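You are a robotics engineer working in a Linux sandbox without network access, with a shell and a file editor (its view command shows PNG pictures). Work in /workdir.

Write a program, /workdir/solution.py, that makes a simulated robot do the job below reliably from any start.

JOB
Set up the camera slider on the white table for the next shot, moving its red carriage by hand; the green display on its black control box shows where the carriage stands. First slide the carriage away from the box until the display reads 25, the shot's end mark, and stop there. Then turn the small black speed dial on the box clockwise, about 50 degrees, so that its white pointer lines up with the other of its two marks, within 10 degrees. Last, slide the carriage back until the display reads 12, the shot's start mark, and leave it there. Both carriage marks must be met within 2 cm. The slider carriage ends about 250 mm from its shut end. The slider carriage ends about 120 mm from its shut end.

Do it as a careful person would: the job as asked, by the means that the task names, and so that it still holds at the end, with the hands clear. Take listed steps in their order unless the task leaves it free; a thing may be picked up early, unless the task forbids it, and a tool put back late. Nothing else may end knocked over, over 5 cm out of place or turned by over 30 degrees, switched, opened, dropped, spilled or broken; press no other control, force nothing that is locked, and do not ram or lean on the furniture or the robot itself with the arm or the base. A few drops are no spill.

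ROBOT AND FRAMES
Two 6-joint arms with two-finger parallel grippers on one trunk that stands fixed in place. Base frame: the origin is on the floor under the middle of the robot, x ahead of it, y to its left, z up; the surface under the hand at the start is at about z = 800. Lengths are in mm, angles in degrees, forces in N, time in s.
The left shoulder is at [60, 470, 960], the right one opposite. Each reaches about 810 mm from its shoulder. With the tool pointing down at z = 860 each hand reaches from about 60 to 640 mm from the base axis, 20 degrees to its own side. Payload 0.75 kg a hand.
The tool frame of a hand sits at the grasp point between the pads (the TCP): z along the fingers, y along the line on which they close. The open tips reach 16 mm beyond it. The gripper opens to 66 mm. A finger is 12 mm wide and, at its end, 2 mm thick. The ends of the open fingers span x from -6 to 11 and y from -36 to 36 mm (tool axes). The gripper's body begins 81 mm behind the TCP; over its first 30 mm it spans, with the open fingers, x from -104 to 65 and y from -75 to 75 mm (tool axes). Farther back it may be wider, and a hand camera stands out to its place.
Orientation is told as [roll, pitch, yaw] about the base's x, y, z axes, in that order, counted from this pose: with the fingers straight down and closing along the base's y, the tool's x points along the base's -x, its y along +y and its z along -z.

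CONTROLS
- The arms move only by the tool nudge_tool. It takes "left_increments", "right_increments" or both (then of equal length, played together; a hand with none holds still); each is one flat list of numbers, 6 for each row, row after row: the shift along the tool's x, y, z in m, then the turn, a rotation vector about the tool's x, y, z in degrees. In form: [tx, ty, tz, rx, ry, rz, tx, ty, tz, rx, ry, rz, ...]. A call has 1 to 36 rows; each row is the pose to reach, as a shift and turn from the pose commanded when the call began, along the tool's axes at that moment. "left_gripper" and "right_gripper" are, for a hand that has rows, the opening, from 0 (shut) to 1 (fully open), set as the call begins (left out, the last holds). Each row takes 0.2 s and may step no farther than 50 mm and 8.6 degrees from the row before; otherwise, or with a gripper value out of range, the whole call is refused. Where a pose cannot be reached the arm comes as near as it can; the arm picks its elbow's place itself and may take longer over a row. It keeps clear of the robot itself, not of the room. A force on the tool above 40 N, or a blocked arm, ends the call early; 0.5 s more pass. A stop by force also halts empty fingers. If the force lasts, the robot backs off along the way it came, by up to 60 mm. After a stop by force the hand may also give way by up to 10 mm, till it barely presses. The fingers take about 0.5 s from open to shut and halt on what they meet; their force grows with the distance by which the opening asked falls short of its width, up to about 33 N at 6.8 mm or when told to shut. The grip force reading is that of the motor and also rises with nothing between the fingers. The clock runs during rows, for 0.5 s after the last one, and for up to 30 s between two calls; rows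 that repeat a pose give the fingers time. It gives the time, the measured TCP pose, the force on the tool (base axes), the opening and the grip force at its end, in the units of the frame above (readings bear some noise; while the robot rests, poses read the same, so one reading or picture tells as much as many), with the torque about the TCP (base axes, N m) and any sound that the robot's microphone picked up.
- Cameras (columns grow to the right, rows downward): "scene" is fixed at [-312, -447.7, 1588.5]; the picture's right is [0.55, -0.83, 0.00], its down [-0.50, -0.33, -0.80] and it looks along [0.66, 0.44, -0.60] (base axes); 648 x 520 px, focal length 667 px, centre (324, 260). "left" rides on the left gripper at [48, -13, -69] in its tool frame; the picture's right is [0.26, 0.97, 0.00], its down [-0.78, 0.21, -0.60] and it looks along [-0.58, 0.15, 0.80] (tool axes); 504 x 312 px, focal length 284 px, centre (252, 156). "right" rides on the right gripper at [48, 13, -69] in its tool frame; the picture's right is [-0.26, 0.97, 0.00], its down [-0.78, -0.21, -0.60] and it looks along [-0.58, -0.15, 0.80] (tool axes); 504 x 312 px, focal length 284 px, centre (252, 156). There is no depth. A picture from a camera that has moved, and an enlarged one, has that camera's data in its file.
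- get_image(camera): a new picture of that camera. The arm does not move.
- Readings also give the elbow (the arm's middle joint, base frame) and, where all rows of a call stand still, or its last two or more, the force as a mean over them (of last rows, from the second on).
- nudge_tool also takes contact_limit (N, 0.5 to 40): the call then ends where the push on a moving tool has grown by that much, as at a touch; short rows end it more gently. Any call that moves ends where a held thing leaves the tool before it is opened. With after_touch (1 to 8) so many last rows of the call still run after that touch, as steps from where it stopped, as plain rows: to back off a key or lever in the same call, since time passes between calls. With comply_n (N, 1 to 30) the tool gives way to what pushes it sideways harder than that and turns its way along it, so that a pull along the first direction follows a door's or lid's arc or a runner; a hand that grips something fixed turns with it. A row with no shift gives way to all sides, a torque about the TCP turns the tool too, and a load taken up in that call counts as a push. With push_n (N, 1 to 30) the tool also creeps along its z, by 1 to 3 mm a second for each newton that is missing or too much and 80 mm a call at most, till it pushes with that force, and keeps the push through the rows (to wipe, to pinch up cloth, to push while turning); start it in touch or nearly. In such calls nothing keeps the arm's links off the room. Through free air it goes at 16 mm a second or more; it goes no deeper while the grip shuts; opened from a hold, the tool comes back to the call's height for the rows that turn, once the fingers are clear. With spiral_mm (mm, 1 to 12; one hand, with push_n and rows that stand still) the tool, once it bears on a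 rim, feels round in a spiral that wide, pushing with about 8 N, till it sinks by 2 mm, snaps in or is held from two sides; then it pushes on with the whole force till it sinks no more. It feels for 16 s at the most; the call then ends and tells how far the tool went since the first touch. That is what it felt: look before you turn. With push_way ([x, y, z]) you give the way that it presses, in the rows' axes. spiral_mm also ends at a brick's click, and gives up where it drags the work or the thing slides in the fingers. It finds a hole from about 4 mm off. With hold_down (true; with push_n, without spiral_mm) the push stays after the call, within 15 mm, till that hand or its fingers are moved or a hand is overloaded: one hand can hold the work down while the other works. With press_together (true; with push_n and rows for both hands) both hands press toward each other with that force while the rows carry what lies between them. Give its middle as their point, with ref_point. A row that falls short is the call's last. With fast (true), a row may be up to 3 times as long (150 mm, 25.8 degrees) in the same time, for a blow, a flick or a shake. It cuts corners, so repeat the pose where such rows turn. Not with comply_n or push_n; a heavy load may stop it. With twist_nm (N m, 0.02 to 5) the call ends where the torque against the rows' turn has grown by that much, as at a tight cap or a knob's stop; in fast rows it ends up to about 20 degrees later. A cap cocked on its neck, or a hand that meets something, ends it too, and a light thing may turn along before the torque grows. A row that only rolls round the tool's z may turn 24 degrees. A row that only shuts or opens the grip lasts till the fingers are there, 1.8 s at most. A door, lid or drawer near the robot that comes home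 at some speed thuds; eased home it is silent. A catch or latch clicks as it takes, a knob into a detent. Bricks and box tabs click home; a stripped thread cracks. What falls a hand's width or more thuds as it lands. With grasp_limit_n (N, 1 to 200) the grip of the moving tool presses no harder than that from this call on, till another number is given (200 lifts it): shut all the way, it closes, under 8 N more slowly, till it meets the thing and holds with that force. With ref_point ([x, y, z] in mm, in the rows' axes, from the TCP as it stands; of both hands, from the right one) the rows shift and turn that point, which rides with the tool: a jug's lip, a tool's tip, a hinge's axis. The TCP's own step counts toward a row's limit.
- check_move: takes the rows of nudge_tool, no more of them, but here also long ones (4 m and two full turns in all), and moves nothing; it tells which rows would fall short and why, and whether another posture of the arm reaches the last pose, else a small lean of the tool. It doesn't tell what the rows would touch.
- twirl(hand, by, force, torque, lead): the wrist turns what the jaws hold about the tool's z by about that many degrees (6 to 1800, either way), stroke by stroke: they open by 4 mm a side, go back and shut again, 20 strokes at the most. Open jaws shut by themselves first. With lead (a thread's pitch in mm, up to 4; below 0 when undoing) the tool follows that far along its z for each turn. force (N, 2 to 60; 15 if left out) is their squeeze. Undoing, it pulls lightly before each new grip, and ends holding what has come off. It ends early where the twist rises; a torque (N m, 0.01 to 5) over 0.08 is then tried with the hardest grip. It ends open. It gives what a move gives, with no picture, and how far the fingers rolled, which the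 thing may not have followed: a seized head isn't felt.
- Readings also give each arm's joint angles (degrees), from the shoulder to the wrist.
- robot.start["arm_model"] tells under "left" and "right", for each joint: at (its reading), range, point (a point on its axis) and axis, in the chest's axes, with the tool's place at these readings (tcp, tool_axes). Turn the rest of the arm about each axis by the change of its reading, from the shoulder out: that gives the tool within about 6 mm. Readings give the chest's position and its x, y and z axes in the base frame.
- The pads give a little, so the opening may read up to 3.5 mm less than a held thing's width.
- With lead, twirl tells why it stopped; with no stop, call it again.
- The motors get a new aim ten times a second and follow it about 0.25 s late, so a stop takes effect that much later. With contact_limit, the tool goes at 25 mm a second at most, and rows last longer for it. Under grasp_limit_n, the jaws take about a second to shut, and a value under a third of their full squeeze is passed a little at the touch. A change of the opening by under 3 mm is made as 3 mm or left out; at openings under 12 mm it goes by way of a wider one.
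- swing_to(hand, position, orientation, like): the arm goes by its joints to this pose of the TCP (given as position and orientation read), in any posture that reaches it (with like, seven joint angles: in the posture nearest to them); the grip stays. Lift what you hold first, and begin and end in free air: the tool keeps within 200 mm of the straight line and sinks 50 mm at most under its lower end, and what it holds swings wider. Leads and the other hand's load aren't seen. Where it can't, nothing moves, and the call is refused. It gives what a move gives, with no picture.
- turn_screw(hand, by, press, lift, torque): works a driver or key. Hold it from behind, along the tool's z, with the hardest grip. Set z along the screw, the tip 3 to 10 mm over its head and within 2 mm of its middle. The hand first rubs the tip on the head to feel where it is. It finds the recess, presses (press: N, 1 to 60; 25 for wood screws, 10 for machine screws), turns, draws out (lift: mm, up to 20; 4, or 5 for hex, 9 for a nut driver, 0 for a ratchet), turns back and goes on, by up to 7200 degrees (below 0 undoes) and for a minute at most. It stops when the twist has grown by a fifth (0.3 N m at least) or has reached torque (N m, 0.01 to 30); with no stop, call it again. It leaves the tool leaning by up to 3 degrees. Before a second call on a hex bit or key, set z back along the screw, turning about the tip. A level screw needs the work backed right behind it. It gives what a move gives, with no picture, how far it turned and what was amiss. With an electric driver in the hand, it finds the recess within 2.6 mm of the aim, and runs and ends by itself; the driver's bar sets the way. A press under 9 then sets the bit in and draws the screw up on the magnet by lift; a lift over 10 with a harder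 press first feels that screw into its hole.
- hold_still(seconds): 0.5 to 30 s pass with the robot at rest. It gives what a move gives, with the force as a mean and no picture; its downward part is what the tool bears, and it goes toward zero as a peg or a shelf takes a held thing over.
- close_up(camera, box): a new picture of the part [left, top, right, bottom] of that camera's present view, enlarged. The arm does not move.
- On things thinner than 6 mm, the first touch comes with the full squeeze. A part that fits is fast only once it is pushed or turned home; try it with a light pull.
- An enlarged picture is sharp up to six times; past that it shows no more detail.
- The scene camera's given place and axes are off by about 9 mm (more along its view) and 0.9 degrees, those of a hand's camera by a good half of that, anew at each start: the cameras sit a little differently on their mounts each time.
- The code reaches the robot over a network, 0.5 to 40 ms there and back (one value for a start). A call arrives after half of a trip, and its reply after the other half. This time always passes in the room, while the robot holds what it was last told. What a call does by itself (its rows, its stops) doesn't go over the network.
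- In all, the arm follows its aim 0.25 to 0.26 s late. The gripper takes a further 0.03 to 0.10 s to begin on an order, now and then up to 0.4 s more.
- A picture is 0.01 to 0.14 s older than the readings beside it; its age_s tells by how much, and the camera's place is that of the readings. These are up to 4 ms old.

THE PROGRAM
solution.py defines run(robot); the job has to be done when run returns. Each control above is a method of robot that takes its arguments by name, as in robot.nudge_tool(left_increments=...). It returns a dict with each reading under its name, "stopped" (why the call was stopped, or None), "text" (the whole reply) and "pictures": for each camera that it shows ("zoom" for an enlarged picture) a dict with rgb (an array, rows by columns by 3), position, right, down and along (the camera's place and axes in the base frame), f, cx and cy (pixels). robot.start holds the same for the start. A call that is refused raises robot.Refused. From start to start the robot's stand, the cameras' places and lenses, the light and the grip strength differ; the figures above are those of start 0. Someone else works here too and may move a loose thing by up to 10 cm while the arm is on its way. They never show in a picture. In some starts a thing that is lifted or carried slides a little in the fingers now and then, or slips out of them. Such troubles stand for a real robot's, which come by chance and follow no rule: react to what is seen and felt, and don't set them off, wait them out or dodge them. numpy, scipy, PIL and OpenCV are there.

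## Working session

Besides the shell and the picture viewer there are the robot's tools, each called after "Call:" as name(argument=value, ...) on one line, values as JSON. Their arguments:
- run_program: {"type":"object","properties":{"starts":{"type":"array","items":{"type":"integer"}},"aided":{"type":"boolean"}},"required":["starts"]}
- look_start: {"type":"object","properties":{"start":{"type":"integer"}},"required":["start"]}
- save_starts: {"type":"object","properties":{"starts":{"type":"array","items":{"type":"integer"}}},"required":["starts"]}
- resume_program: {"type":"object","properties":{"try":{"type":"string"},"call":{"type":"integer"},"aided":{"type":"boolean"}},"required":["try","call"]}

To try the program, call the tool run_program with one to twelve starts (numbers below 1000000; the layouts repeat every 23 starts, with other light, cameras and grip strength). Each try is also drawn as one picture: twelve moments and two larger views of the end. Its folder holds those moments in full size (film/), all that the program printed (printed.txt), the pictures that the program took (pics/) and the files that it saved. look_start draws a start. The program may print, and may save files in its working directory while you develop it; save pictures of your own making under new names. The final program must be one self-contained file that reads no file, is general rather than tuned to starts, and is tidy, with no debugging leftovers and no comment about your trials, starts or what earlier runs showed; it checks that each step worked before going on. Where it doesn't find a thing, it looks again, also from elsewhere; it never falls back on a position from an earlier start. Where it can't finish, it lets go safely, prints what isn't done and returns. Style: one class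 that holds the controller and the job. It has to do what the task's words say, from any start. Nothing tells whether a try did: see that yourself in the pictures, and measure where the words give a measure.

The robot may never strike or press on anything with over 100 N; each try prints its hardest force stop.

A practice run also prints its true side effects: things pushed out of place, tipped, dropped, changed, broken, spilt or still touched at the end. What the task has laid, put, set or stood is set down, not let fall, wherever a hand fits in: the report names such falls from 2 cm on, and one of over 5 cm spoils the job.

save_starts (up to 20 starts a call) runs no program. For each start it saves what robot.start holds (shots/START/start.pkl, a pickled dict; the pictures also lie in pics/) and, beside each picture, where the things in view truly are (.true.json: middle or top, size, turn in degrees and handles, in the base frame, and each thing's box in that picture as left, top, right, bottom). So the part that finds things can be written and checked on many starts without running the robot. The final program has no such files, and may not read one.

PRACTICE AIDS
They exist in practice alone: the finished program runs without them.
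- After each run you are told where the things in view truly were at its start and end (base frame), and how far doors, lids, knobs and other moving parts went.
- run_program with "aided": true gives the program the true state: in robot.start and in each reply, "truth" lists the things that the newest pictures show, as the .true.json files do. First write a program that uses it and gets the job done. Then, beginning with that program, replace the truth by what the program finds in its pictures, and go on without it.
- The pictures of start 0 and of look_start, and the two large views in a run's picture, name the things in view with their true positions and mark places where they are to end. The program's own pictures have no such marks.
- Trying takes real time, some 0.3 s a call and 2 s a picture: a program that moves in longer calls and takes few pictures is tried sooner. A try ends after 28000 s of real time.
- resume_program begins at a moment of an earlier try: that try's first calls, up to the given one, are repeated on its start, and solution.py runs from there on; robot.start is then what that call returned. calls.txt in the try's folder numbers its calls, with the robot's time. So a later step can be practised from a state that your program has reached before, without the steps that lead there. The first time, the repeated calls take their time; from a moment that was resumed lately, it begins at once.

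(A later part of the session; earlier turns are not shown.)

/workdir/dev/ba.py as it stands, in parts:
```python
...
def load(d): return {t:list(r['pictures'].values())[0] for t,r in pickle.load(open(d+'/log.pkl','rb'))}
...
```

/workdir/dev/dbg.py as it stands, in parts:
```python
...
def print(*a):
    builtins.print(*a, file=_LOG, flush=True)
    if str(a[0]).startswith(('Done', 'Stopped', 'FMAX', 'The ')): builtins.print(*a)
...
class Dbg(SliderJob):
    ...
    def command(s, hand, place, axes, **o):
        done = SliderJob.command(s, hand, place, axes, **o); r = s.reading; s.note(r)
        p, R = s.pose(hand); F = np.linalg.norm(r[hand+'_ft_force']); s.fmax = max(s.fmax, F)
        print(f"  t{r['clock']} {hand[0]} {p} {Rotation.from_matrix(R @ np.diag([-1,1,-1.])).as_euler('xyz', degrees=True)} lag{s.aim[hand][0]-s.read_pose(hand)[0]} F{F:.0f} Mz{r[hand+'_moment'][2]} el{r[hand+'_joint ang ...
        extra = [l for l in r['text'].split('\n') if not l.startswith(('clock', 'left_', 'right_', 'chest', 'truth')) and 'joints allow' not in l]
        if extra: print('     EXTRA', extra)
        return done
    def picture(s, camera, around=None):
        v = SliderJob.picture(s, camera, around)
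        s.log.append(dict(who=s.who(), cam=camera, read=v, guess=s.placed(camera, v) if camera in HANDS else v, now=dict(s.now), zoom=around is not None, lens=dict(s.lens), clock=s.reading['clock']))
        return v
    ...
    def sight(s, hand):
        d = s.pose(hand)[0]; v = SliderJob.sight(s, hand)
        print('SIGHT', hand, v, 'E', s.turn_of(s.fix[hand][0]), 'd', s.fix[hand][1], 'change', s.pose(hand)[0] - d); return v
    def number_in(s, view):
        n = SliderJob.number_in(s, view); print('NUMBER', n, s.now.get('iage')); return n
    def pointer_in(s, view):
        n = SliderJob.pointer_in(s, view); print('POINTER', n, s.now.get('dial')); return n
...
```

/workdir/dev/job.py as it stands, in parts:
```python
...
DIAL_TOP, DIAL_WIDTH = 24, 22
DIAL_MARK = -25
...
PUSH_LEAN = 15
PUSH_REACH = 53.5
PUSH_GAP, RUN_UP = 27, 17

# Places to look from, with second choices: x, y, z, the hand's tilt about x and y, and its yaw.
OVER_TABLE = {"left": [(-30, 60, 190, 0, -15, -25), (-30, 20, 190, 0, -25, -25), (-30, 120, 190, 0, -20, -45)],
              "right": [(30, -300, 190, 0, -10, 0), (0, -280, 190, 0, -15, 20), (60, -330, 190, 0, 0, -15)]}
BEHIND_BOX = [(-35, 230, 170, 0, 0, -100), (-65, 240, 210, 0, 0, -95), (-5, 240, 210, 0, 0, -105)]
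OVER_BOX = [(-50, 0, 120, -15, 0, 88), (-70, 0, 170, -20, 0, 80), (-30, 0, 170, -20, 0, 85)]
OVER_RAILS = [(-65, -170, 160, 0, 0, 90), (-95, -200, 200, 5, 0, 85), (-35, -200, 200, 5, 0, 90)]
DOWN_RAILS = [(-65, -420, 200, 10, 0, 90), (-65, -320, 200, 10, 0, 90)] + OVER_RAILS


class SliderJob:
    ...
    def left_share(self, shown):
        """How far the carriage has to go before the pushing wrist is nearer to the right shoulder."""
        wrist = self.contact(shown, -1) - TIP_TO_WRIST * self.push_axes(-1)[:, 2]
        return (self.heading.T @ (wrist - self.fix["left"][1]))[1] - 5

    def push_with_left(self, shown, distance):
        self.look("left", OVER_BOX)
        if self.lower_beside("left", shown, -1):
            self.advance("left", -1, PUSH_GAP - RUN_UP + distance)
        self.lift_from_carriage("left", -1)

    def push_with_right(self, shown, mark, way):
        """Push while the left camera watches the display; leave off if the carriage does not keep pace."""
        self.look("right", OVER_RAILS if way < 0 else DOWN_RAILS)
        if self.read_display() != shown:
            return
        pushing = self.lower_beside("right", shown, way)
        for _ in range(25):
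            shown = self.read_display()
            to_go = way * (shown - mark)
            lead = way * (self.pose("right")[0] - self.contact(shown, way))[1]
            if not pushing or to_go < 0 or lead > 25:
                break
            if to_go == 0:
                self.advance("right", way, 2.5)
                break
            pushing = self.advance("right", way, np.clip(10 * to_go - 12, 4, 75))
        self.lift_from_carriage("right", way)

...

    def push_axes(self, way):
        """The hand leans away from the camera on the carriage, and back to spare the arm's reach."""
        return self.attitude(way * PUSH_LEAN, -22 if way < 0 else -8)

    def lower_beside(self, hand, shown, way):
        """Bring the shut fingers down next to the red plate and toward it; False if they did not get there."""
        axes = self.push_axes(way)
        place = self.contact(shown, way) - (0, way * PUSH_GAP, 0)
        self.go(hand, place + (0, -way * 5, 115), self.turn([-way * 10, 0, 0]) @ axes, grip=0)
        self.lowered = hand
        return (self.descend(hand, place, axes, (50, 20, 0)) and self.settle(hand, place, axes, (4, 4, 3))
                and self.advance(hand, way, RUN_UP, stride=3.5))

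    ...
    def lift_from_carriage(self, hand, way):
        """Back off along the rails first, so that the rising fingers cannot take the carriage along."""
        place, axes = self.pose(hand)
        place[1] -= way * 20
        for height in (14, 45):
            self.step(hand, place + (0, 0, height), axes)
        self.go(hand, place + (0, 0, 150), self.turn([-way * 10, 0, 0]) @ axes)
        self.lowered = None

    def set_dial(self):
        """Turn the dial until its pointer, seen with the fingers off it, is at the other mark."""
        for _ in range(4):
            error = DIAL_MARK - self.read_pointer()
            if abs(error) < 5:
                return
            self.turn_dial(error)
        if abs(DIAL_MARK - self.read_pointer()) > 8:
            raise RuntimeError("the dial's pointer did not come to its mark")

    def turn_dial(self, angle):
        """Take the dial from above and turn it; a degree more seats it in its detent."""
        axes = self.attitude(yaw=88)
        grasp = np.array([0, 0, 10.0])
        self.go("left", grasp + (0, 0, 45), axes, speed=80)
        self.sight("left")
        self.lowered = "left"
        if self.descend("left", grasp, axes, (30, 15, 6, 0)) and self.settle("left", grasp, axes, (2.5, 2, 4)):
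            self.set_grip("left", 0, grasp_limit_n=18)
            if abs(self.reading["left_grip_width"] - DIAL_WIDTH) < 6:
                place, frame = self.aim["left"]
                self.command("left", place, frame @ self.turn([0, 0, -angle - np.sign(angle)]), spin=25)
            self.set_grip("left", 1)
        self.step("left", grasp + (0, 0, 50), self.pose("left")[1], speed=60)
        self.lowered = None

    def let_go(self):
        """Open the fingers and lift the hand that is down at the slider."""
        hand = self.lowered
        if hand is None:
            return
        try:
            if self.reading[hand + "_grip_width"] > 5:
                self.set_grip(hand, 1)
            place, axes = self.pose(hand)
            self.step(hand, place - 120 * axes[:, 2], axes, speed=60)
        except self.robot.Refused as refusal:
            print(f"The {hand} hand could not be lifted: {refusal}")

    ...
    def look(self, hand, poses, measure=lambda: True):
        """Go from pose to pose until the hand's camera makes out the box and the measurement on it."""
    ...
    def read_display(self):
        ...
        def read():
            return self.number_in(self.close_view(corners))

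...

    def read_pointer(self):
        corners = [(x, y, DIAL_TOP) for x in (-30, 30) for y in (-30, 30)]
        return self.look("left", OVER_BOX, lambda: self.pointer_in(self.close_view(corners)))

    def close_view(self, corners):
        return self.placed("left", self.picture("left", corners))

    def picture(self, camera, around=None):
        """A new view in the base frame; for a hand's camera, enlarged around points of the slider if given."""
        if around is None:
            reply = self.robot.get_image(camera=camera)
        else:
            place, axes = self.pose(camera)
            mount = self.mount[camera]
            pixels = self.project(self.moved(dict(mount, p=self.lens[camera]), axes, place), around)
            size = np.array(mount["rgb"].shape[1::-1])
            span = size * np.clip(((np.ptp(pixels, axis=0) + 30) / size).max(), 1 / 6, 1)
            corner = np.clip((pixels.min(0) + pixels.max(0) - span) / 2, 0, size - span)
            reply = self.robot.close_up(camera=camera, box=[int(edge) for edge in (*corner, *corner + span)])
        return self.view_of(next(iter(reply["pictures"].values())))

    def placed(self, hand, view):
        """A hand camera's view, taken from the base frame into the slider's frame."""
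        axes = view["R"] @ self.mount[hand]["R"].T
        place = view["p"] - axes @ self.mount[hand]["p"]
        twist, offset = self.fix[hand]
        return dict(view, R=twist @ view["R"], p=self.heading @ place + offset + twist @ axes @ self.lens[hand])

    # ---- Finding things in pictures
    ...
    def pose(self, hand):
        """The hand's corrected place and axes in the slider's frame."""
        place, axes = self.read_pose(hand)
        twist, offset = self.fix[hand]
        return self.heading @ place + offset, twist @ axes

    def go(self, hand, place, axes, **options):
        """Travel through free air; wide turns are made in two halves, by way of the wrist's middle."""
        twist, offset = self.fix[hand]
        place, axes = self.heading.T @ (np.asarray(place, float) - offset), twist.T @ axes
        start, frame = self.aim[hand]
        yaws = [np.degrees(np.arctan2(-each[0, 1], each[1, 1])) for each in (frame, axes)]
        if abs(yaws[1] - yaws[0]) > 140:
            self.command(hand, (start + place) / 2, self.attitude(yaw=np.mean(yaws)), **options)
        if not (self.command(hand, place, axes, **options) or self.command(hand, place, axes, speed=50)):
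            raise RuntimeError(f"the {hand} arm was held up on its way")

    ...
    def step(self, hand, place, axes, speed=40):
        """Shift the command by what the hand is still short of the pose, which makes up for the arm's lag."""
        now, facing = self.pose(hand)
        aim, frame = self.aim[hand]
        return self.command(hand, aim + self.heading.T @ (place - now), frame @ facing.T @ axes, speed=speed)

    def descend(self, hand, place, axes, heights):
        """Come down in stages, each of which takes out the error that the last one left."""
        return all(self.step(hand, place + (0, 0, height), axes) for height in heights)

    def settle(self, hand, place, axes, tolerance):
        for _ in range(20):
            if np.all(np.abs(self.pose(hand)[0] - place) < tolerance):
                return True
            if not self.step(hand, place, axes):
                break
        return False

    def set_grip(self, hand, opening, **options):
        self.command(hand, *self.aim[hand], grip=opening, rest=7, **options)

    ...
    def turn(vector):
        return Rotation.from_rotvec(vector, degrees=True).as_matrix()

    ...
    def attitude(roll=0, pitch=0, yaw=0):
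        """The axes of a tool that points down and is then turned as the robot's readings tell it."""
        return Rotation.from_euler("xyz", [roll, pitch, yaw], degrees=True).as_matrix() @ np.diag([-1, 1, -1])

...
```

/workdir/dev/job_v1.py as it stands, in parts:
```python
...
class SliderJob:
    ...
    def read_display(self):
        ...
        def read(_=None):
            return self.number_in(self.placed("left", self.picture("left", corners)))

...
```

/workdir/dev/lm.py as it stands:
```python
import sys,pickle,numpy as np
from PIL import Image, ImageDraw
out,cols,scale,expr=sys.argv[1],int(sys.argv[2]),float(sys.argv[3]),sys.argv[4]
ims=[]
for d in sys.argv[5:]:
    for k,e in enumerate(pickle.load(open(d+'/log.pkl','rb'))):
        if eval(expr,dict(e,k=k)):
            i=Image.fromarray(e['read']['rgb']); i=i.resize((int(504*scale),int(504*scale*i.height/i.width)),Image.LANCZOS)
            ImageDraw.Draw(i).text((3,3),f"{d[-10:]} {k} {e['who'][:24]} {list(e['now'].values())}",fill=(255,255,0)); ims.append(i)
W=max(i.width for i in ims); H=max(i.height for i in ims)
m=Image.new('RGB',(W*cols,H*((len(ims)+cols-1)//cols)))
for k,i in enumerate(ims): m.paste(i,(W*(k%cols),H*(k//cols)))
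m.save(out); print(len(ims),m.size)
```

```bash
cd /workdir; grep -v EXTRA runs/014_start23/dbg.txt | sed -n 46,64p | cut -c1-150; cat runs/014_start23/calls.txt | sed -n 50,66p | cut -c1-200; for s in 3 7 11 14 16 17 18 19 20 22 23 24; do echo "== $s"; grep "turn_dial" runs/014_start$s/dbg.txt | grep -v EXTRA | awk '{for(i=1;i<=NF;i++) if($i ~ /^F[0-9]/) printf "%s/%s ", $i, $(i+2); } END{print ""}'; done
```

```text
NUMBER 25 250.9
  t52.1 l [-54.4 107.7 142.3] [-1.4  0.8 -8.7] lag[ 0.5 -2.3  3.2] F14 Mz-0.03 el77 w66.0 g0.0 [250.9, 0.0] visit<look<read_pointer<set_dial 
  t55.4 l [-50.1   3.2 114.3] [-0.6 13.7 87.8] lag[ 0.  -3.2  5.7] F22 Mz-0.06 el69 w66.0 g0.1 [250.9, 0.0] visit<look<read_pointer<set_dial 
     fit_box none 16 sight<sight<look<read_pointer<
SIGHT left True E [-1.6  0.3 -3.5] d [-358.8    1.1 -857.4] change [-3.   9.3  1.5]
POINTER 25.048370091522138 0.0
  t57.4 l [-0.5  1.  51.9] [-0.2 -0.8 87.9] lag[ 0.5 -1.   3.1] F33 Mz0.05 el37 w66.0 g0.0 [250.9, 0.0] turn_dial<set_dial 
SIGHT left True E [-1.8  1.4 -3.9] d [-359.3   -0.1 -857.5] change [-0.5 -1.2 -0.1]
  t58.6 l [ 0.4  0.1 28.8] [ 0.5 -0.8 87.7] lag[ 0.  -1.1 14.3] F28 Mz-0.02 el42 w66.0 g0.1 [250.9, 0.0] step<<genexpr><descend<turn_dial<set_dia 
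  t59.5 l [-0.1  1.6 18.7] [ 0.6 -1.  88. ] lag[ 0.1 -2.7 20.6] F33 Mz-0.03 el44 w66.0 g0.1 [250.9, 0.0] step<<genexpr><descend<turn_dial<set_dia 
  t60.4 l [ 1.   1.3 12.6] [-0.1 -0.2 88.5] lag[-0.9 -4.  24.1] F35 Mz-0.02 el46 w66.0 g0.1 [250.9, 0.0] step<<genexpr><descend<turn_dial<set_dia 
  t61.3 l [-0.5  0.  10.6] [-0.1  0.  88.2] lag[-0.5 -4.  23.5] F34 Mz0.07 el47 w66.0 g0.1 [250.9, 0.0] step<<genexpr><descend<turn_dial<set_dia 
  t65.0 l [-1.3  0.1 10.7] [-0.1  0.1 88. ] lag[ 0.3 -4.1 23.4] F12 Mz-0.01 el47 w21.5 g18.3 [250.9, 0.0] set_grip<turn_dial<set_dial 
  t68.2 l [-4.1  1.4 11. ] [ 0.3  0.3 37.4] lag[0. 0. 0.] F3 Mz-0.05 el46 w21.5 g18.3 [250.9, 50.0] turn_dial<set_dial NOT DONE stopped in row 12 (lef
  t70.5 l [-4.1  1.3 11. ] [ 0.3  0.3 37.4] lag[0.  0.1 0. ] F3 Mz0.01 el46 w66.0 g0.0 [250.9, 50.0] set_grip<turn_dial<set_dial 
  t72.2 l [-1.2 -1.  66.1] [-0.2  0.4 37.4] lag[ 1.2  1.1 -6.1] F36 Mz0.03 el34 w66.0 g0.1 [250.9, 50.0] step<turn_dial<set_dial 
  t74.3 l [-47.8   1.7 111.2] [-0.3 13.9 87.9] lag[-2.2 -1.7  8.8] F27 Mz-0.09 el66 w66.0 g0.0 [250.9, 50.0] visit<look<read_pointer<set_dial 
SIGHT left True E [-1.5  0.3 -3.5] d [-358.2    0.5 -857.2] change [1.1 0.6 0.3]
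POINTER -25.13500142937647 50.0
50 55.4 s get_image
51 55.5 s close_up
52 57.4 s nudge_tool
53 57.4 s get_image
54 58.6 s nudge_tool
55 59.5 s nudge_tool
56 60.4 s nudge_tool
57 61.3 s nudge_tool
58 65.0 s nudge_tool
59 68.2 s nudge_tool
60 70.5 s nudge_tool
61 72.2 s nudge_tool
62 74.3 s nudge_tool
63 74.3 s get_image
64 74.4 s close_up
65 77.7 s nudge_tool
66 81.0 s nudge_tool
== 3
F26/el47 F8/el48 F5/el51 F8/el52 F9/el53 F13/el54 F27/el52 F4/el52 F23/el44 
== 7
F20/el78 F8/el79 F8/el81 F7/el82 F7/el82 F10/el83 F16/el82 F10/el82 F9/el77 
== 11
F25/el66 F9/el67 F8/el69 F6/el70 F8/el71 F12/el71 F15/el70 F15/el70 F11/el64 
== 14
F22/el66 F21/el65 F7/el67 F6/el69 F6/el69 F7/el69 F6/el69 F19/el69 F9/el62 
== 16
F24/el64 F8/el66 F7/el68 F5/el69 F6/el69 F13/el69 F9/el69 F12/el69 F11/el62 
== 17
F18/el78 F5/el79 F6/el81 F6/el82 F5/el83 F8/el83 F17/el82 F4/el82 F9/el77 
== 18
F21/el63 F10/el63 F7/el64 F7/el66 F7/el67 F6/el67 F22/el66 F7/el66 F8/el60 
== 19
F24/el63 F9/el64 F8/el67 F7/el68 F7/el68 F9/el69 F17/el68 F16/el68 F10/el61 
== 20
F23/el63 F7/el63 F7/el66 F7/el67 F7/el67 F5/el67 F18/el67 F13/el67 F7/el60 
== 22
F23/el64 F7/el65 F7/el67 F7/el68 F7/el69 F4/el69 F23/el68 F20/el68 F9/el62 
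== 23
F33/el37 F28/el42 F33/el44 F35/el46 F34/el47 F12/el47 F3/el46 F3/el46 F36/el34 
== 24
F20/el79 F5/el79 F6/el81 F8/el82 F5/el84 F13/el84 F15/el83 F18/el83 F10/el76 
```

```bash
cd /workdir; python - <<'E'
import pickle,numpy as np
np.set_printoptions(precision=2,suppress=True)
s=pickle.load(open('shots/23/start.pkl','rb'))
m=s['arm_model']
for k,v in m['left'].items(): print(k,v)
E
cat dev/joints.py | head -60
```

```text
at [-0.09, -19.23, 0.0, 90.87, 0.03, 108.93, -0.18]
range [[-175.0, 175.0], [-104.0, 70.0], [0.0, 0.0], [2.0, 178.0], [-175.0, 175.0], [-105.0, 126.0], [-175.0, 175.0]]
point [[60.0, 470.0, -48.0], [60.0, 470.0, 0.0], [60.0, 470.0, 0.0], [17.4, 469.9, 302.9], [207.2, 470.2, 365.9], [302.1, 470.4, 397.4], [301.1, 470.3, 292.6]]
axis [[0.0, 0.0, -1.0], [-0.0016, 1.0, 0.0], [0.0, 0.0, 0.0], [-0.0016, 1.0, 0.0], [-0.9491, -0.0016, -0.315], [-0.0015, 1.0, -0.0004], [0.0099, 0.0005, 1.0]]
slides [False, False, False, False, False, False, False]
tcp [300.2, 470.3, 197.6]
tool_axes [[-1.0, 0.0009, 0.0091], [0.0009, 1.0, -0.0005], [-0.0091, -0.0005, -1.0]]
import pickle,sys,numpy as np
from scipy.spatial.transform import Rotation as Rot
np.set_printoptions(precision=2,suppress=True,linewidth=200)
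DOWN = np.diag([-1.0, 1.0, -1.0])
def rpy(o): return Rot.from_euler('xyz', o, degrees=True).as_matrix() @ DOWN
def jac(m,q):
    R=np.eye(3); t=np.zeros(3); A=[];P=[]
    for i in (0,1,3,4,5,6):
        a=R@m['axis'][i]; p=R@m['point'][i]+t; A.append(a); P.append(p)
        Q=Rot.from_rotvec(a*(q[i]-m['at'][i]),degrees=True).as_matrix(); R=Q@R; t=Q@(t-p)+p
    tcp=R@m['tcp']+t
    return np.array([np.r_[np.cross(a,tcp-p)*np.pi/180,a] for a,p in zip(A,P)]).T,tcp
if __name__=='__main__':
  st,mv=pickle.load(open(sys.argv[1]+'/moves.pkl','rb'))
  prev={h:np.array(st[h+'_joint angles']) for h in ('left','right')}
  for h,(p,R),r in mv:
    q=np.array(r[h+'_joint angles']); J,tcp=jac(st['arm_model'][h],q)
    e=np.r_[p-r[h+'_position'],Rot.from_matrix(R@rpy(r[h+'_orientation']).T).as_rotvec(degrees=True)]
    print(h[0],'dq',np.delete(q-prev[h],2).round(1),'lag',np.linalg.solve(J,e),'e',e[:3].round(1),'F',r[h+'_ft_force'],(tcp+r['chest position']-r[h+'_position']).round(1)); prev[h]=q
```

```bash
cd /workdir; python dev/lm.py /tmp/m.png 4 0.8 "'sight' in who and ('read_display' in who or 'push_with_right' in who) and clock<14" runs/014_start23 runs/014_start3 runs/014_start11 runs/014_start20
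```

```text
16 (1612, 996)
```

View /tmp/m.png

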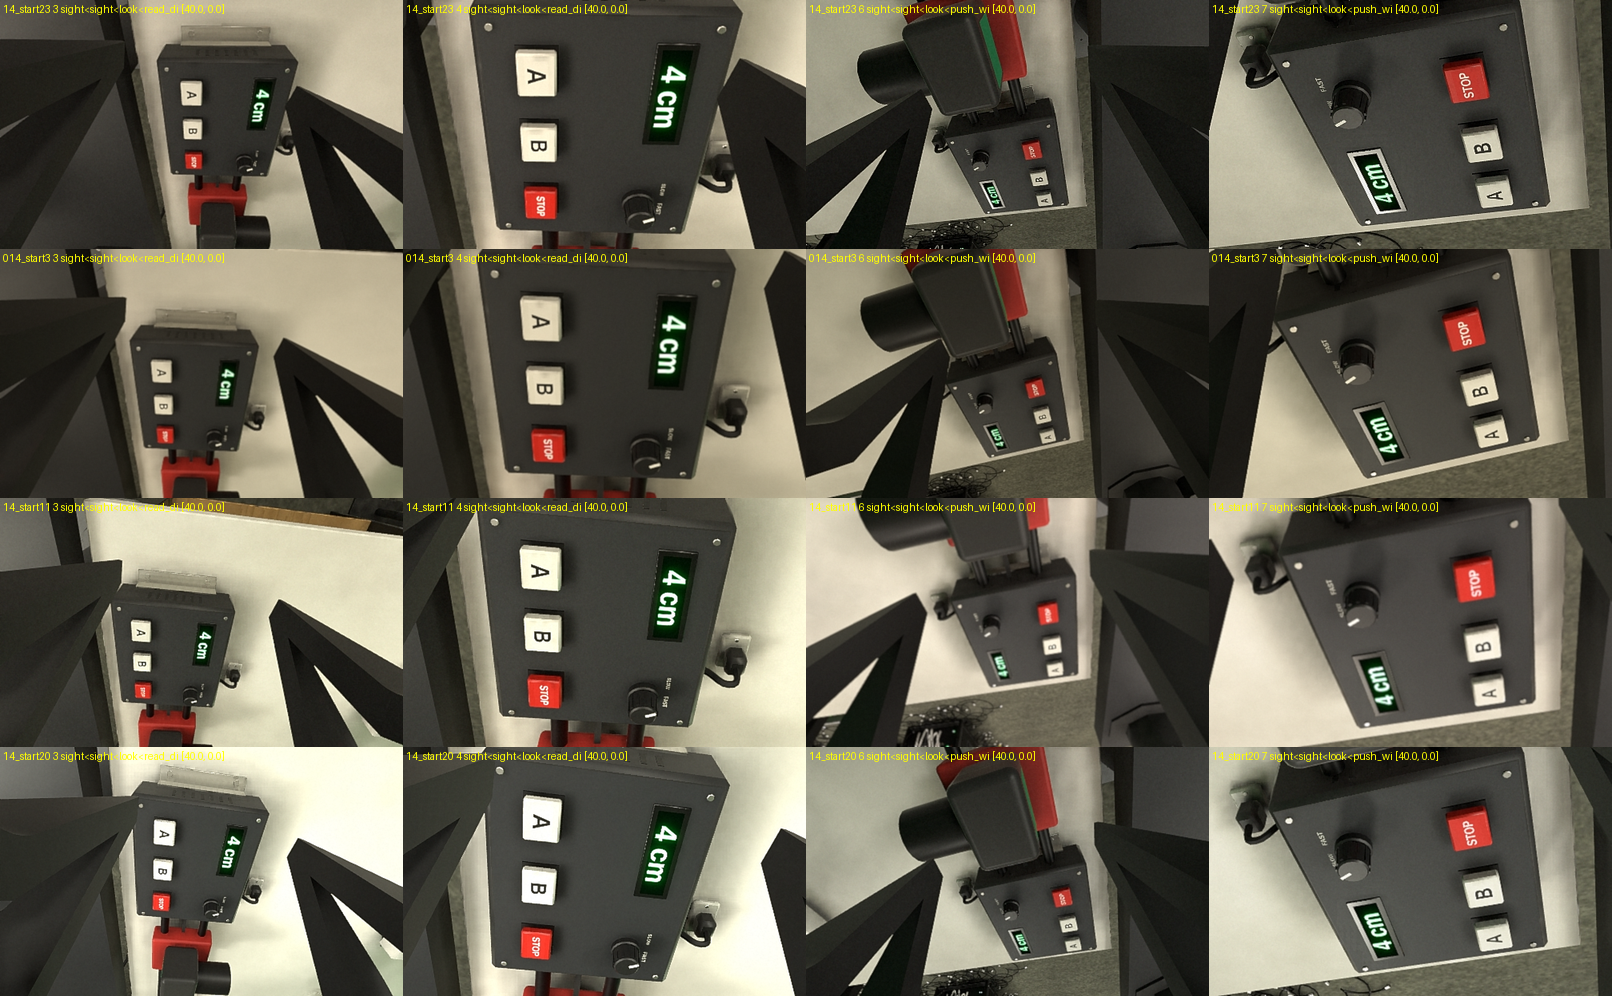

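```bash
cd /workdir; cp dev/job.py dev/job_v2.py; python - <<'E'
s=open('dev/job.py').read()
def rep(old,new):
    global s
    assert s.count(old)==1, old
    s=s.replace(old,new)
rep('''PUSH_GAP, RUN_UP = 27, 17
''','''PUSH_GAP, RUN_UP = 27, 17

# Leans that keep the arms from stretching: high above the carriage, and at the dial.
HIGH_LEAN = {"left": 20, "right": 5}
DIAL_LEAN = {"left": 0, "right": 12}
''')
rep('''OVER_BOX = [(-50, 0, 120, -15, 0, 88), (-70, 0, 170, -20, 0, 80), (-30, 0, 170, -20, 0, 85)]
OVER_RAILS = [(-65, -170, 160, 0, 0, 90), (-95, -200, 200, 5, 0, 85), (-35, -200, 200, 5, 0, 90)]
DOWN_RAILS = [(-65, -420, 200, 10, 0, 90), (-65, -320, 200, 10, 0, 90)] + OVER_RAILS
''','''NEAR_BOX = {"left": [(-50, 0, 120, -15, 0, 88), (-70, 0, 170, -20, 0, 80), (-30, 0, 170, -20, 0, 85)],
            "right": [(-65, -170, 160, 0, 0, 90), (-95, -200, 200, 5, 0, 85), (-35, -200, 200, 5, 0, 90)]}
DOWN_RAILS = [(-65, -420, 200, 10, 0, 90), (-65, -320, 200, 10, 0, 90)] + NEAR_BOX["right"]
''')
rep('''        return (self.heading.T @ (wrist - self.fix["left"][1]))[1] - 5
''','''        return self.in_base("left", wrist)[1] - 5
''')
rep('''        self.look("left", OVER_BOX)
''','''        self.look("left", NEAR_BOX["left"])
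''')
rep('''OVER_RAILS if way < 0''','''NEAR_BOX["right"] if way < 0''')
rep('''    def push_axes(self, way):''','''    def push_axes(self, way, lean=PUSH_LEAN):''')
rep('''self.attitude(way * PUSH_LEAN, ''','''self.attitude(way * lean, ''')
rep('''        self.go(hand, place + (0, -way * 5, 115), self.turn([-way * 10, 0, 0]) @ axes, grip=0)''',
    '''        self.go(hand, place + (0, -way * 5, 115), self.push_axes(way, HIGH_LEAN[hand]), grip=0)''')
rep('''        self.go(hand, place + (0, 0, 150), self.turn([-way * 10, 0, 0]) @ axes)''',
    '''        self.go(hand, place + (0, 0, 150), self.push_axes(way, HIGH_LEAN[hand]))''')
a=s.index('    def set_dial(self):'); b=s.index('    def let_go(self):')
s=s[:a]+'''    def set_dial(self):
        """Turn the dial with the nearer hand until its pointer, seen with the fingers off it, is at the other mark."""
        hand = "left" if self.in_base("left", (0, 0, 0))[1] > 20 else "right"
        for _ in range(4):
            error = DIAL_MARK - self.read_pointer(hand)
            if abs(error) < 5:
                return
            self.turn_dial(hand, error)
        if abs(DIAL_MARK - self.read_pointer(hand)) > 8:
            raise RuntimeError("the dial's pointer did not come to its mark")

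    def turn_dial(self, hand, angle):
        """Take the dial from above and turn it about its own axis; a degree more seats it in its detent."""
        axes = self.turn([DIAL_LEAN[hand], 0, 0]) @ self.attitude(yaw=88)
        grasp = np.array([0, 0, 10.0])
        self.go(hand, grasp + (0, 0, 45), axes, speed=80)
        self.sight(hand)
        self.lowered = hand
        if self.descend(hand, grasp, axes, (30, 15, 6, 0)) and self.settle(hand, grasp, axes, (2.5, 2, 4)):
            self.set_grip(hand, 0, grasp_limit_n=18)
            if abs(self.reading[hand + "_grip_width"] - DIAL_WIDTH) < 6:
                place, frame = self.aim[hand]
                upright = self.pose(hand)[1][2]
                self.command(hand, place, frame @ self.turn(upright * (angle + np.sign(angle))), spin=25)
            self.set_grip(hand, 1)
        self.step(hand, grasp + (0, 0, 50), self.pose(hand)[1], speed=60)
        self.lowered = None

'''+s[b:]
a=s.index('    def read_pointer(self):'); b=s.index('    def picture(self')
s=s[:a]+'''    def read_pointer(self, hand):
        corners = [(x, y, DIAL_TOP) for x in (-30, 30) for y in (-30, 30)]
        return self.look(hand, NEAR_BOX[hand], lambda: self.pointer_in(self.placed(hand, self.picture(hand, corners))))

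'''+s[b:]
rep('''self.number_in(self.close_view(corners))''','''self.number_in(self.placed("left", self.picture("left", corners)))''')
rep('''        twist, offset = self.fix[hand]
        place, axes = self.heading.T @ (np.asarray(place, float) - offset), twist.T @ axes
''','''        place, axes = self.in_base(hand, place), self.fix[hand][0].T @ axes
''')
rep('''    def go(self, hand, place, axes, **options):''','''    def in_base(self, hand, place):
        """A place of the slider's frame as this hand's arm would read it."""
        return self.heading.T @ (np.asarray(place, float) - self.fix[hand][1])

    def go(self, hand, place, axes, **options):''')
open('dev/job.py','w').write(s)
E
awk 'length>120' dev/job.py; cat dev/job.py dev/dbg.py > solution.py; python -c "import ast;ast.parse(open('solution.py').read())"; python -m pyflakes dev/job.py 2>&1 | head
for s in $(seq 0 39); do python - <<E
import json,glob
for f in glob.glob('shots/$s/pics/*scene*.true.json'):
    t=json.load(open(f)); t=t.get('things',t) if isinstance(t,dict) else t
    print($s,[x.get('middle') for x in t if 'carriage' in x['name']][0][1],end='; ')
E
done
```

```text
python3.13: No module named pyflakesTraceback (most recent call last):
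  File "<stdin>", line 4, in <module>
TypeError: 'NoneType' object is not subscriptable
Traceback (most recent call last):
  File "<stdin>", line 4, in <module>
TypeError: 'NoneType' object is not subscriptable
Traceback (most recent call last):
  File "<stdin>", line 4, in <module>
TypeError: 'NoneType' object is not subscriptable
Traceback (most recent call last):
  File "<stdin>", line 4, in <module>
TypeError: 'NoneType' object is not subscriptable
Traceback (most recent call last):
  File "<stdin>", line 4, in <module>
TypeError: 'NoneType' object is not subscriptable
Traceback (most recent call last):
  File "<stdin>", line 4, in <module>
TypeError: 'NoneType' object is not subscriptable
Traceback (most recent call last):
  File "<stdin>", line 4, in <module>
TypeError: 'NoneType' object is not subscriptable
Traceback (most recent call last):
  File "<stdin>", line 4, in <module>
TypeError: 'NoneType' object is not subscriptable
Traceback (most recent call last):
  File "<stdin>", line 4, in <module>
TypeError: 'NoneType' object is not subscriptable
Traceback (most recent call last):
  File "<stdin>", line 4, in <module>
TypeError: 'NoneType' object is not subscriptable
Traceback (most recent call last):
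  File "<stdin>", line 4, in <module>
TypeError: 'NoneType' object is not subscriptable
Traceback (most recent call last):
  File "<stdin>", line 4, in <module>
TypeError: 'NoneType' object is not subscriptable
Traceback (most recent call last):
  File "<stdin>", line 4, in <module>
TypeError: 'NoneType' object is not subscriptable
Traceback (most recent call last):
  File "<stdin>", line 4, in <module>
TypeError: 'NoneType' object is not subscriptable
Traceback (most recent call last):
  File "<stdin>", line 4, in <module>
TypeError: 'NoneType' object is not subscriptable
Traceback (most recent call last):
  File "<stdin>", line 4, in <module>
TypeError: 'NoneType' object is not subscriptable
Traceback (most recent call last):
  File "<stdin>", line 4, in <module>
TypeError: 'NoneType' object is not subscriptable
Traceback (most recent call last):
  File "<stdin>", line 4, in <module>
TypeError: 'NoneType' object is not subscriptable
Traceback (most recent call last):
  File "<stdin>", line 4, in <module>
TypeError: 'NoneType' object is not subscriptable
Traceback (most recent call last):
  File "<stdin>", line 4, in <module>
TypeError: 'NoneType' object is not subscriptable
Traceback (most recent call last):
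  File "<stdin>", line 4, in <module>
TypeError: 'NoneType' object is not subscriptable
Traceback (most recent call last):
  File "<stdin>", line 4, in <module>
TypeError: 'NoneType' object is not subscriptable
Traceback (most recent call last):
  File "<stdin>", line 4, in <module>
TypeError: 'NoneType' object is not subscriptable
Traceback (most recent call last):
  File "<stdin>", line 4, in <module>
TypeError: 'NoneType' object is not subscriptable
Traceback (most recent call last):
  File "<stdin>", line 4, in <module>
TypeError: 'NoneType' object is not subscriptable
Traceback (most recent call last):
  File "<stdin>", line 4, in <module>
TypeError: 'NoneType' object is not subscriptable
Traceback (most recent call last):
  File "<stdin>", line 4, in <module>
TypeError: 'NoneType' object is not subscriptable
Traceback (most recent call last):
  File "<stdin>", line 4, in <module>
TypeError: 'NoneType' object is not subscriptable
Traceback (most recent call last):
  File "<stdin>", line 4, in <module>
TypeError: 'NoneType' object is not subscriptable
Traceback (most recent call last):
  File "<stdin>", line 4, in <module>
TypeError: 'NoneType' object is not subscriptable
Traceback (most recent call last):
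  File "<stdin>", line 4, in <module>
TypeError: 'NoneType' object is not subscriptable
Traceback (most recent call last):
  File "<stdin>", line 4, in <module>
TypeError: 'NoneType' object is not subscriptable
Traceback (most recent call last):
  File "<stdin>", line 4, in <module>
TypeError: 'NoneType' object is not subscriptable
Traceback (most recent call last):
  File "<stdin>", line 4, in <module>
TypeError: 'NoneType' object is not subscriptable
Traceback (most recent call last):
  File "<stdin>", line 4, in <module>
TypeError: 'NoneType' object is not subscriptable
Traceback (most recent call last):
  File "<stdin>", line 4, in <module>
TypeError: 'NoneType' object is not subscriptable
Traceback (most recent call last):
  File "<stdin>", line 4, in <module>
TypeError: 'NoneType' object is not subscriptable
Traceback (most recent call last):
  File "<stdin>", line 4, in <module>
TypeError: 'NoneType' object is not subscriptable
Traceback (most recent call last):
  File "<stdin>", line 4, in <module>
TypeError: 'NoneType' object is not subscriptable
Traceback (most recent call last):
  File "<stdin>", line 4, in <module>
TypeError: 'NoneType' object is not subscriptable
```

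```bash
cd /workdir; python - <<'E' 2>&1 | tail -8
import json,glob,collections
L=collections.defaultdict(list)
for s in range(40):
    for f in glob.glob(f'shots/{s}/pics/*.true.json'):
        t=json.load(open(f)); t=t.get('things',t) if isinstance(t,dict) else t
        c=[x for x in t if 'carriage' in x['name']]
        if c:
            if s==0: print(c[0])
            v=[v for k,v in c[0].items() if isinstance(v,list) and len(v)==3 and v[2]==870]
            L[v[0][1]+155].append(s); break
print(dict(L))
E
```

```text
{'name': 'slider carriage', 'centre': [329.0, -160.0, 870.0], 'moves': 'slides', 'axis': [0.0, -1.0, 0.0], 'now': 40.0, 'shut_open': [0.0, 600.0], 'box': [345, 309, 439, 428]}
{-5.0: [0, 3, 6, 9, 12, 23, 26, 29, 32, 35], 95.0: [1, 4, 7, 10, 13, 15, 17, 24, 27, 30, 33, 36, 38], 45.0: [2, 5, 8, 11, 14, 16, 18, 19, 20, 21, 22, 25, 28, 31, 34, 37, 39]}
```

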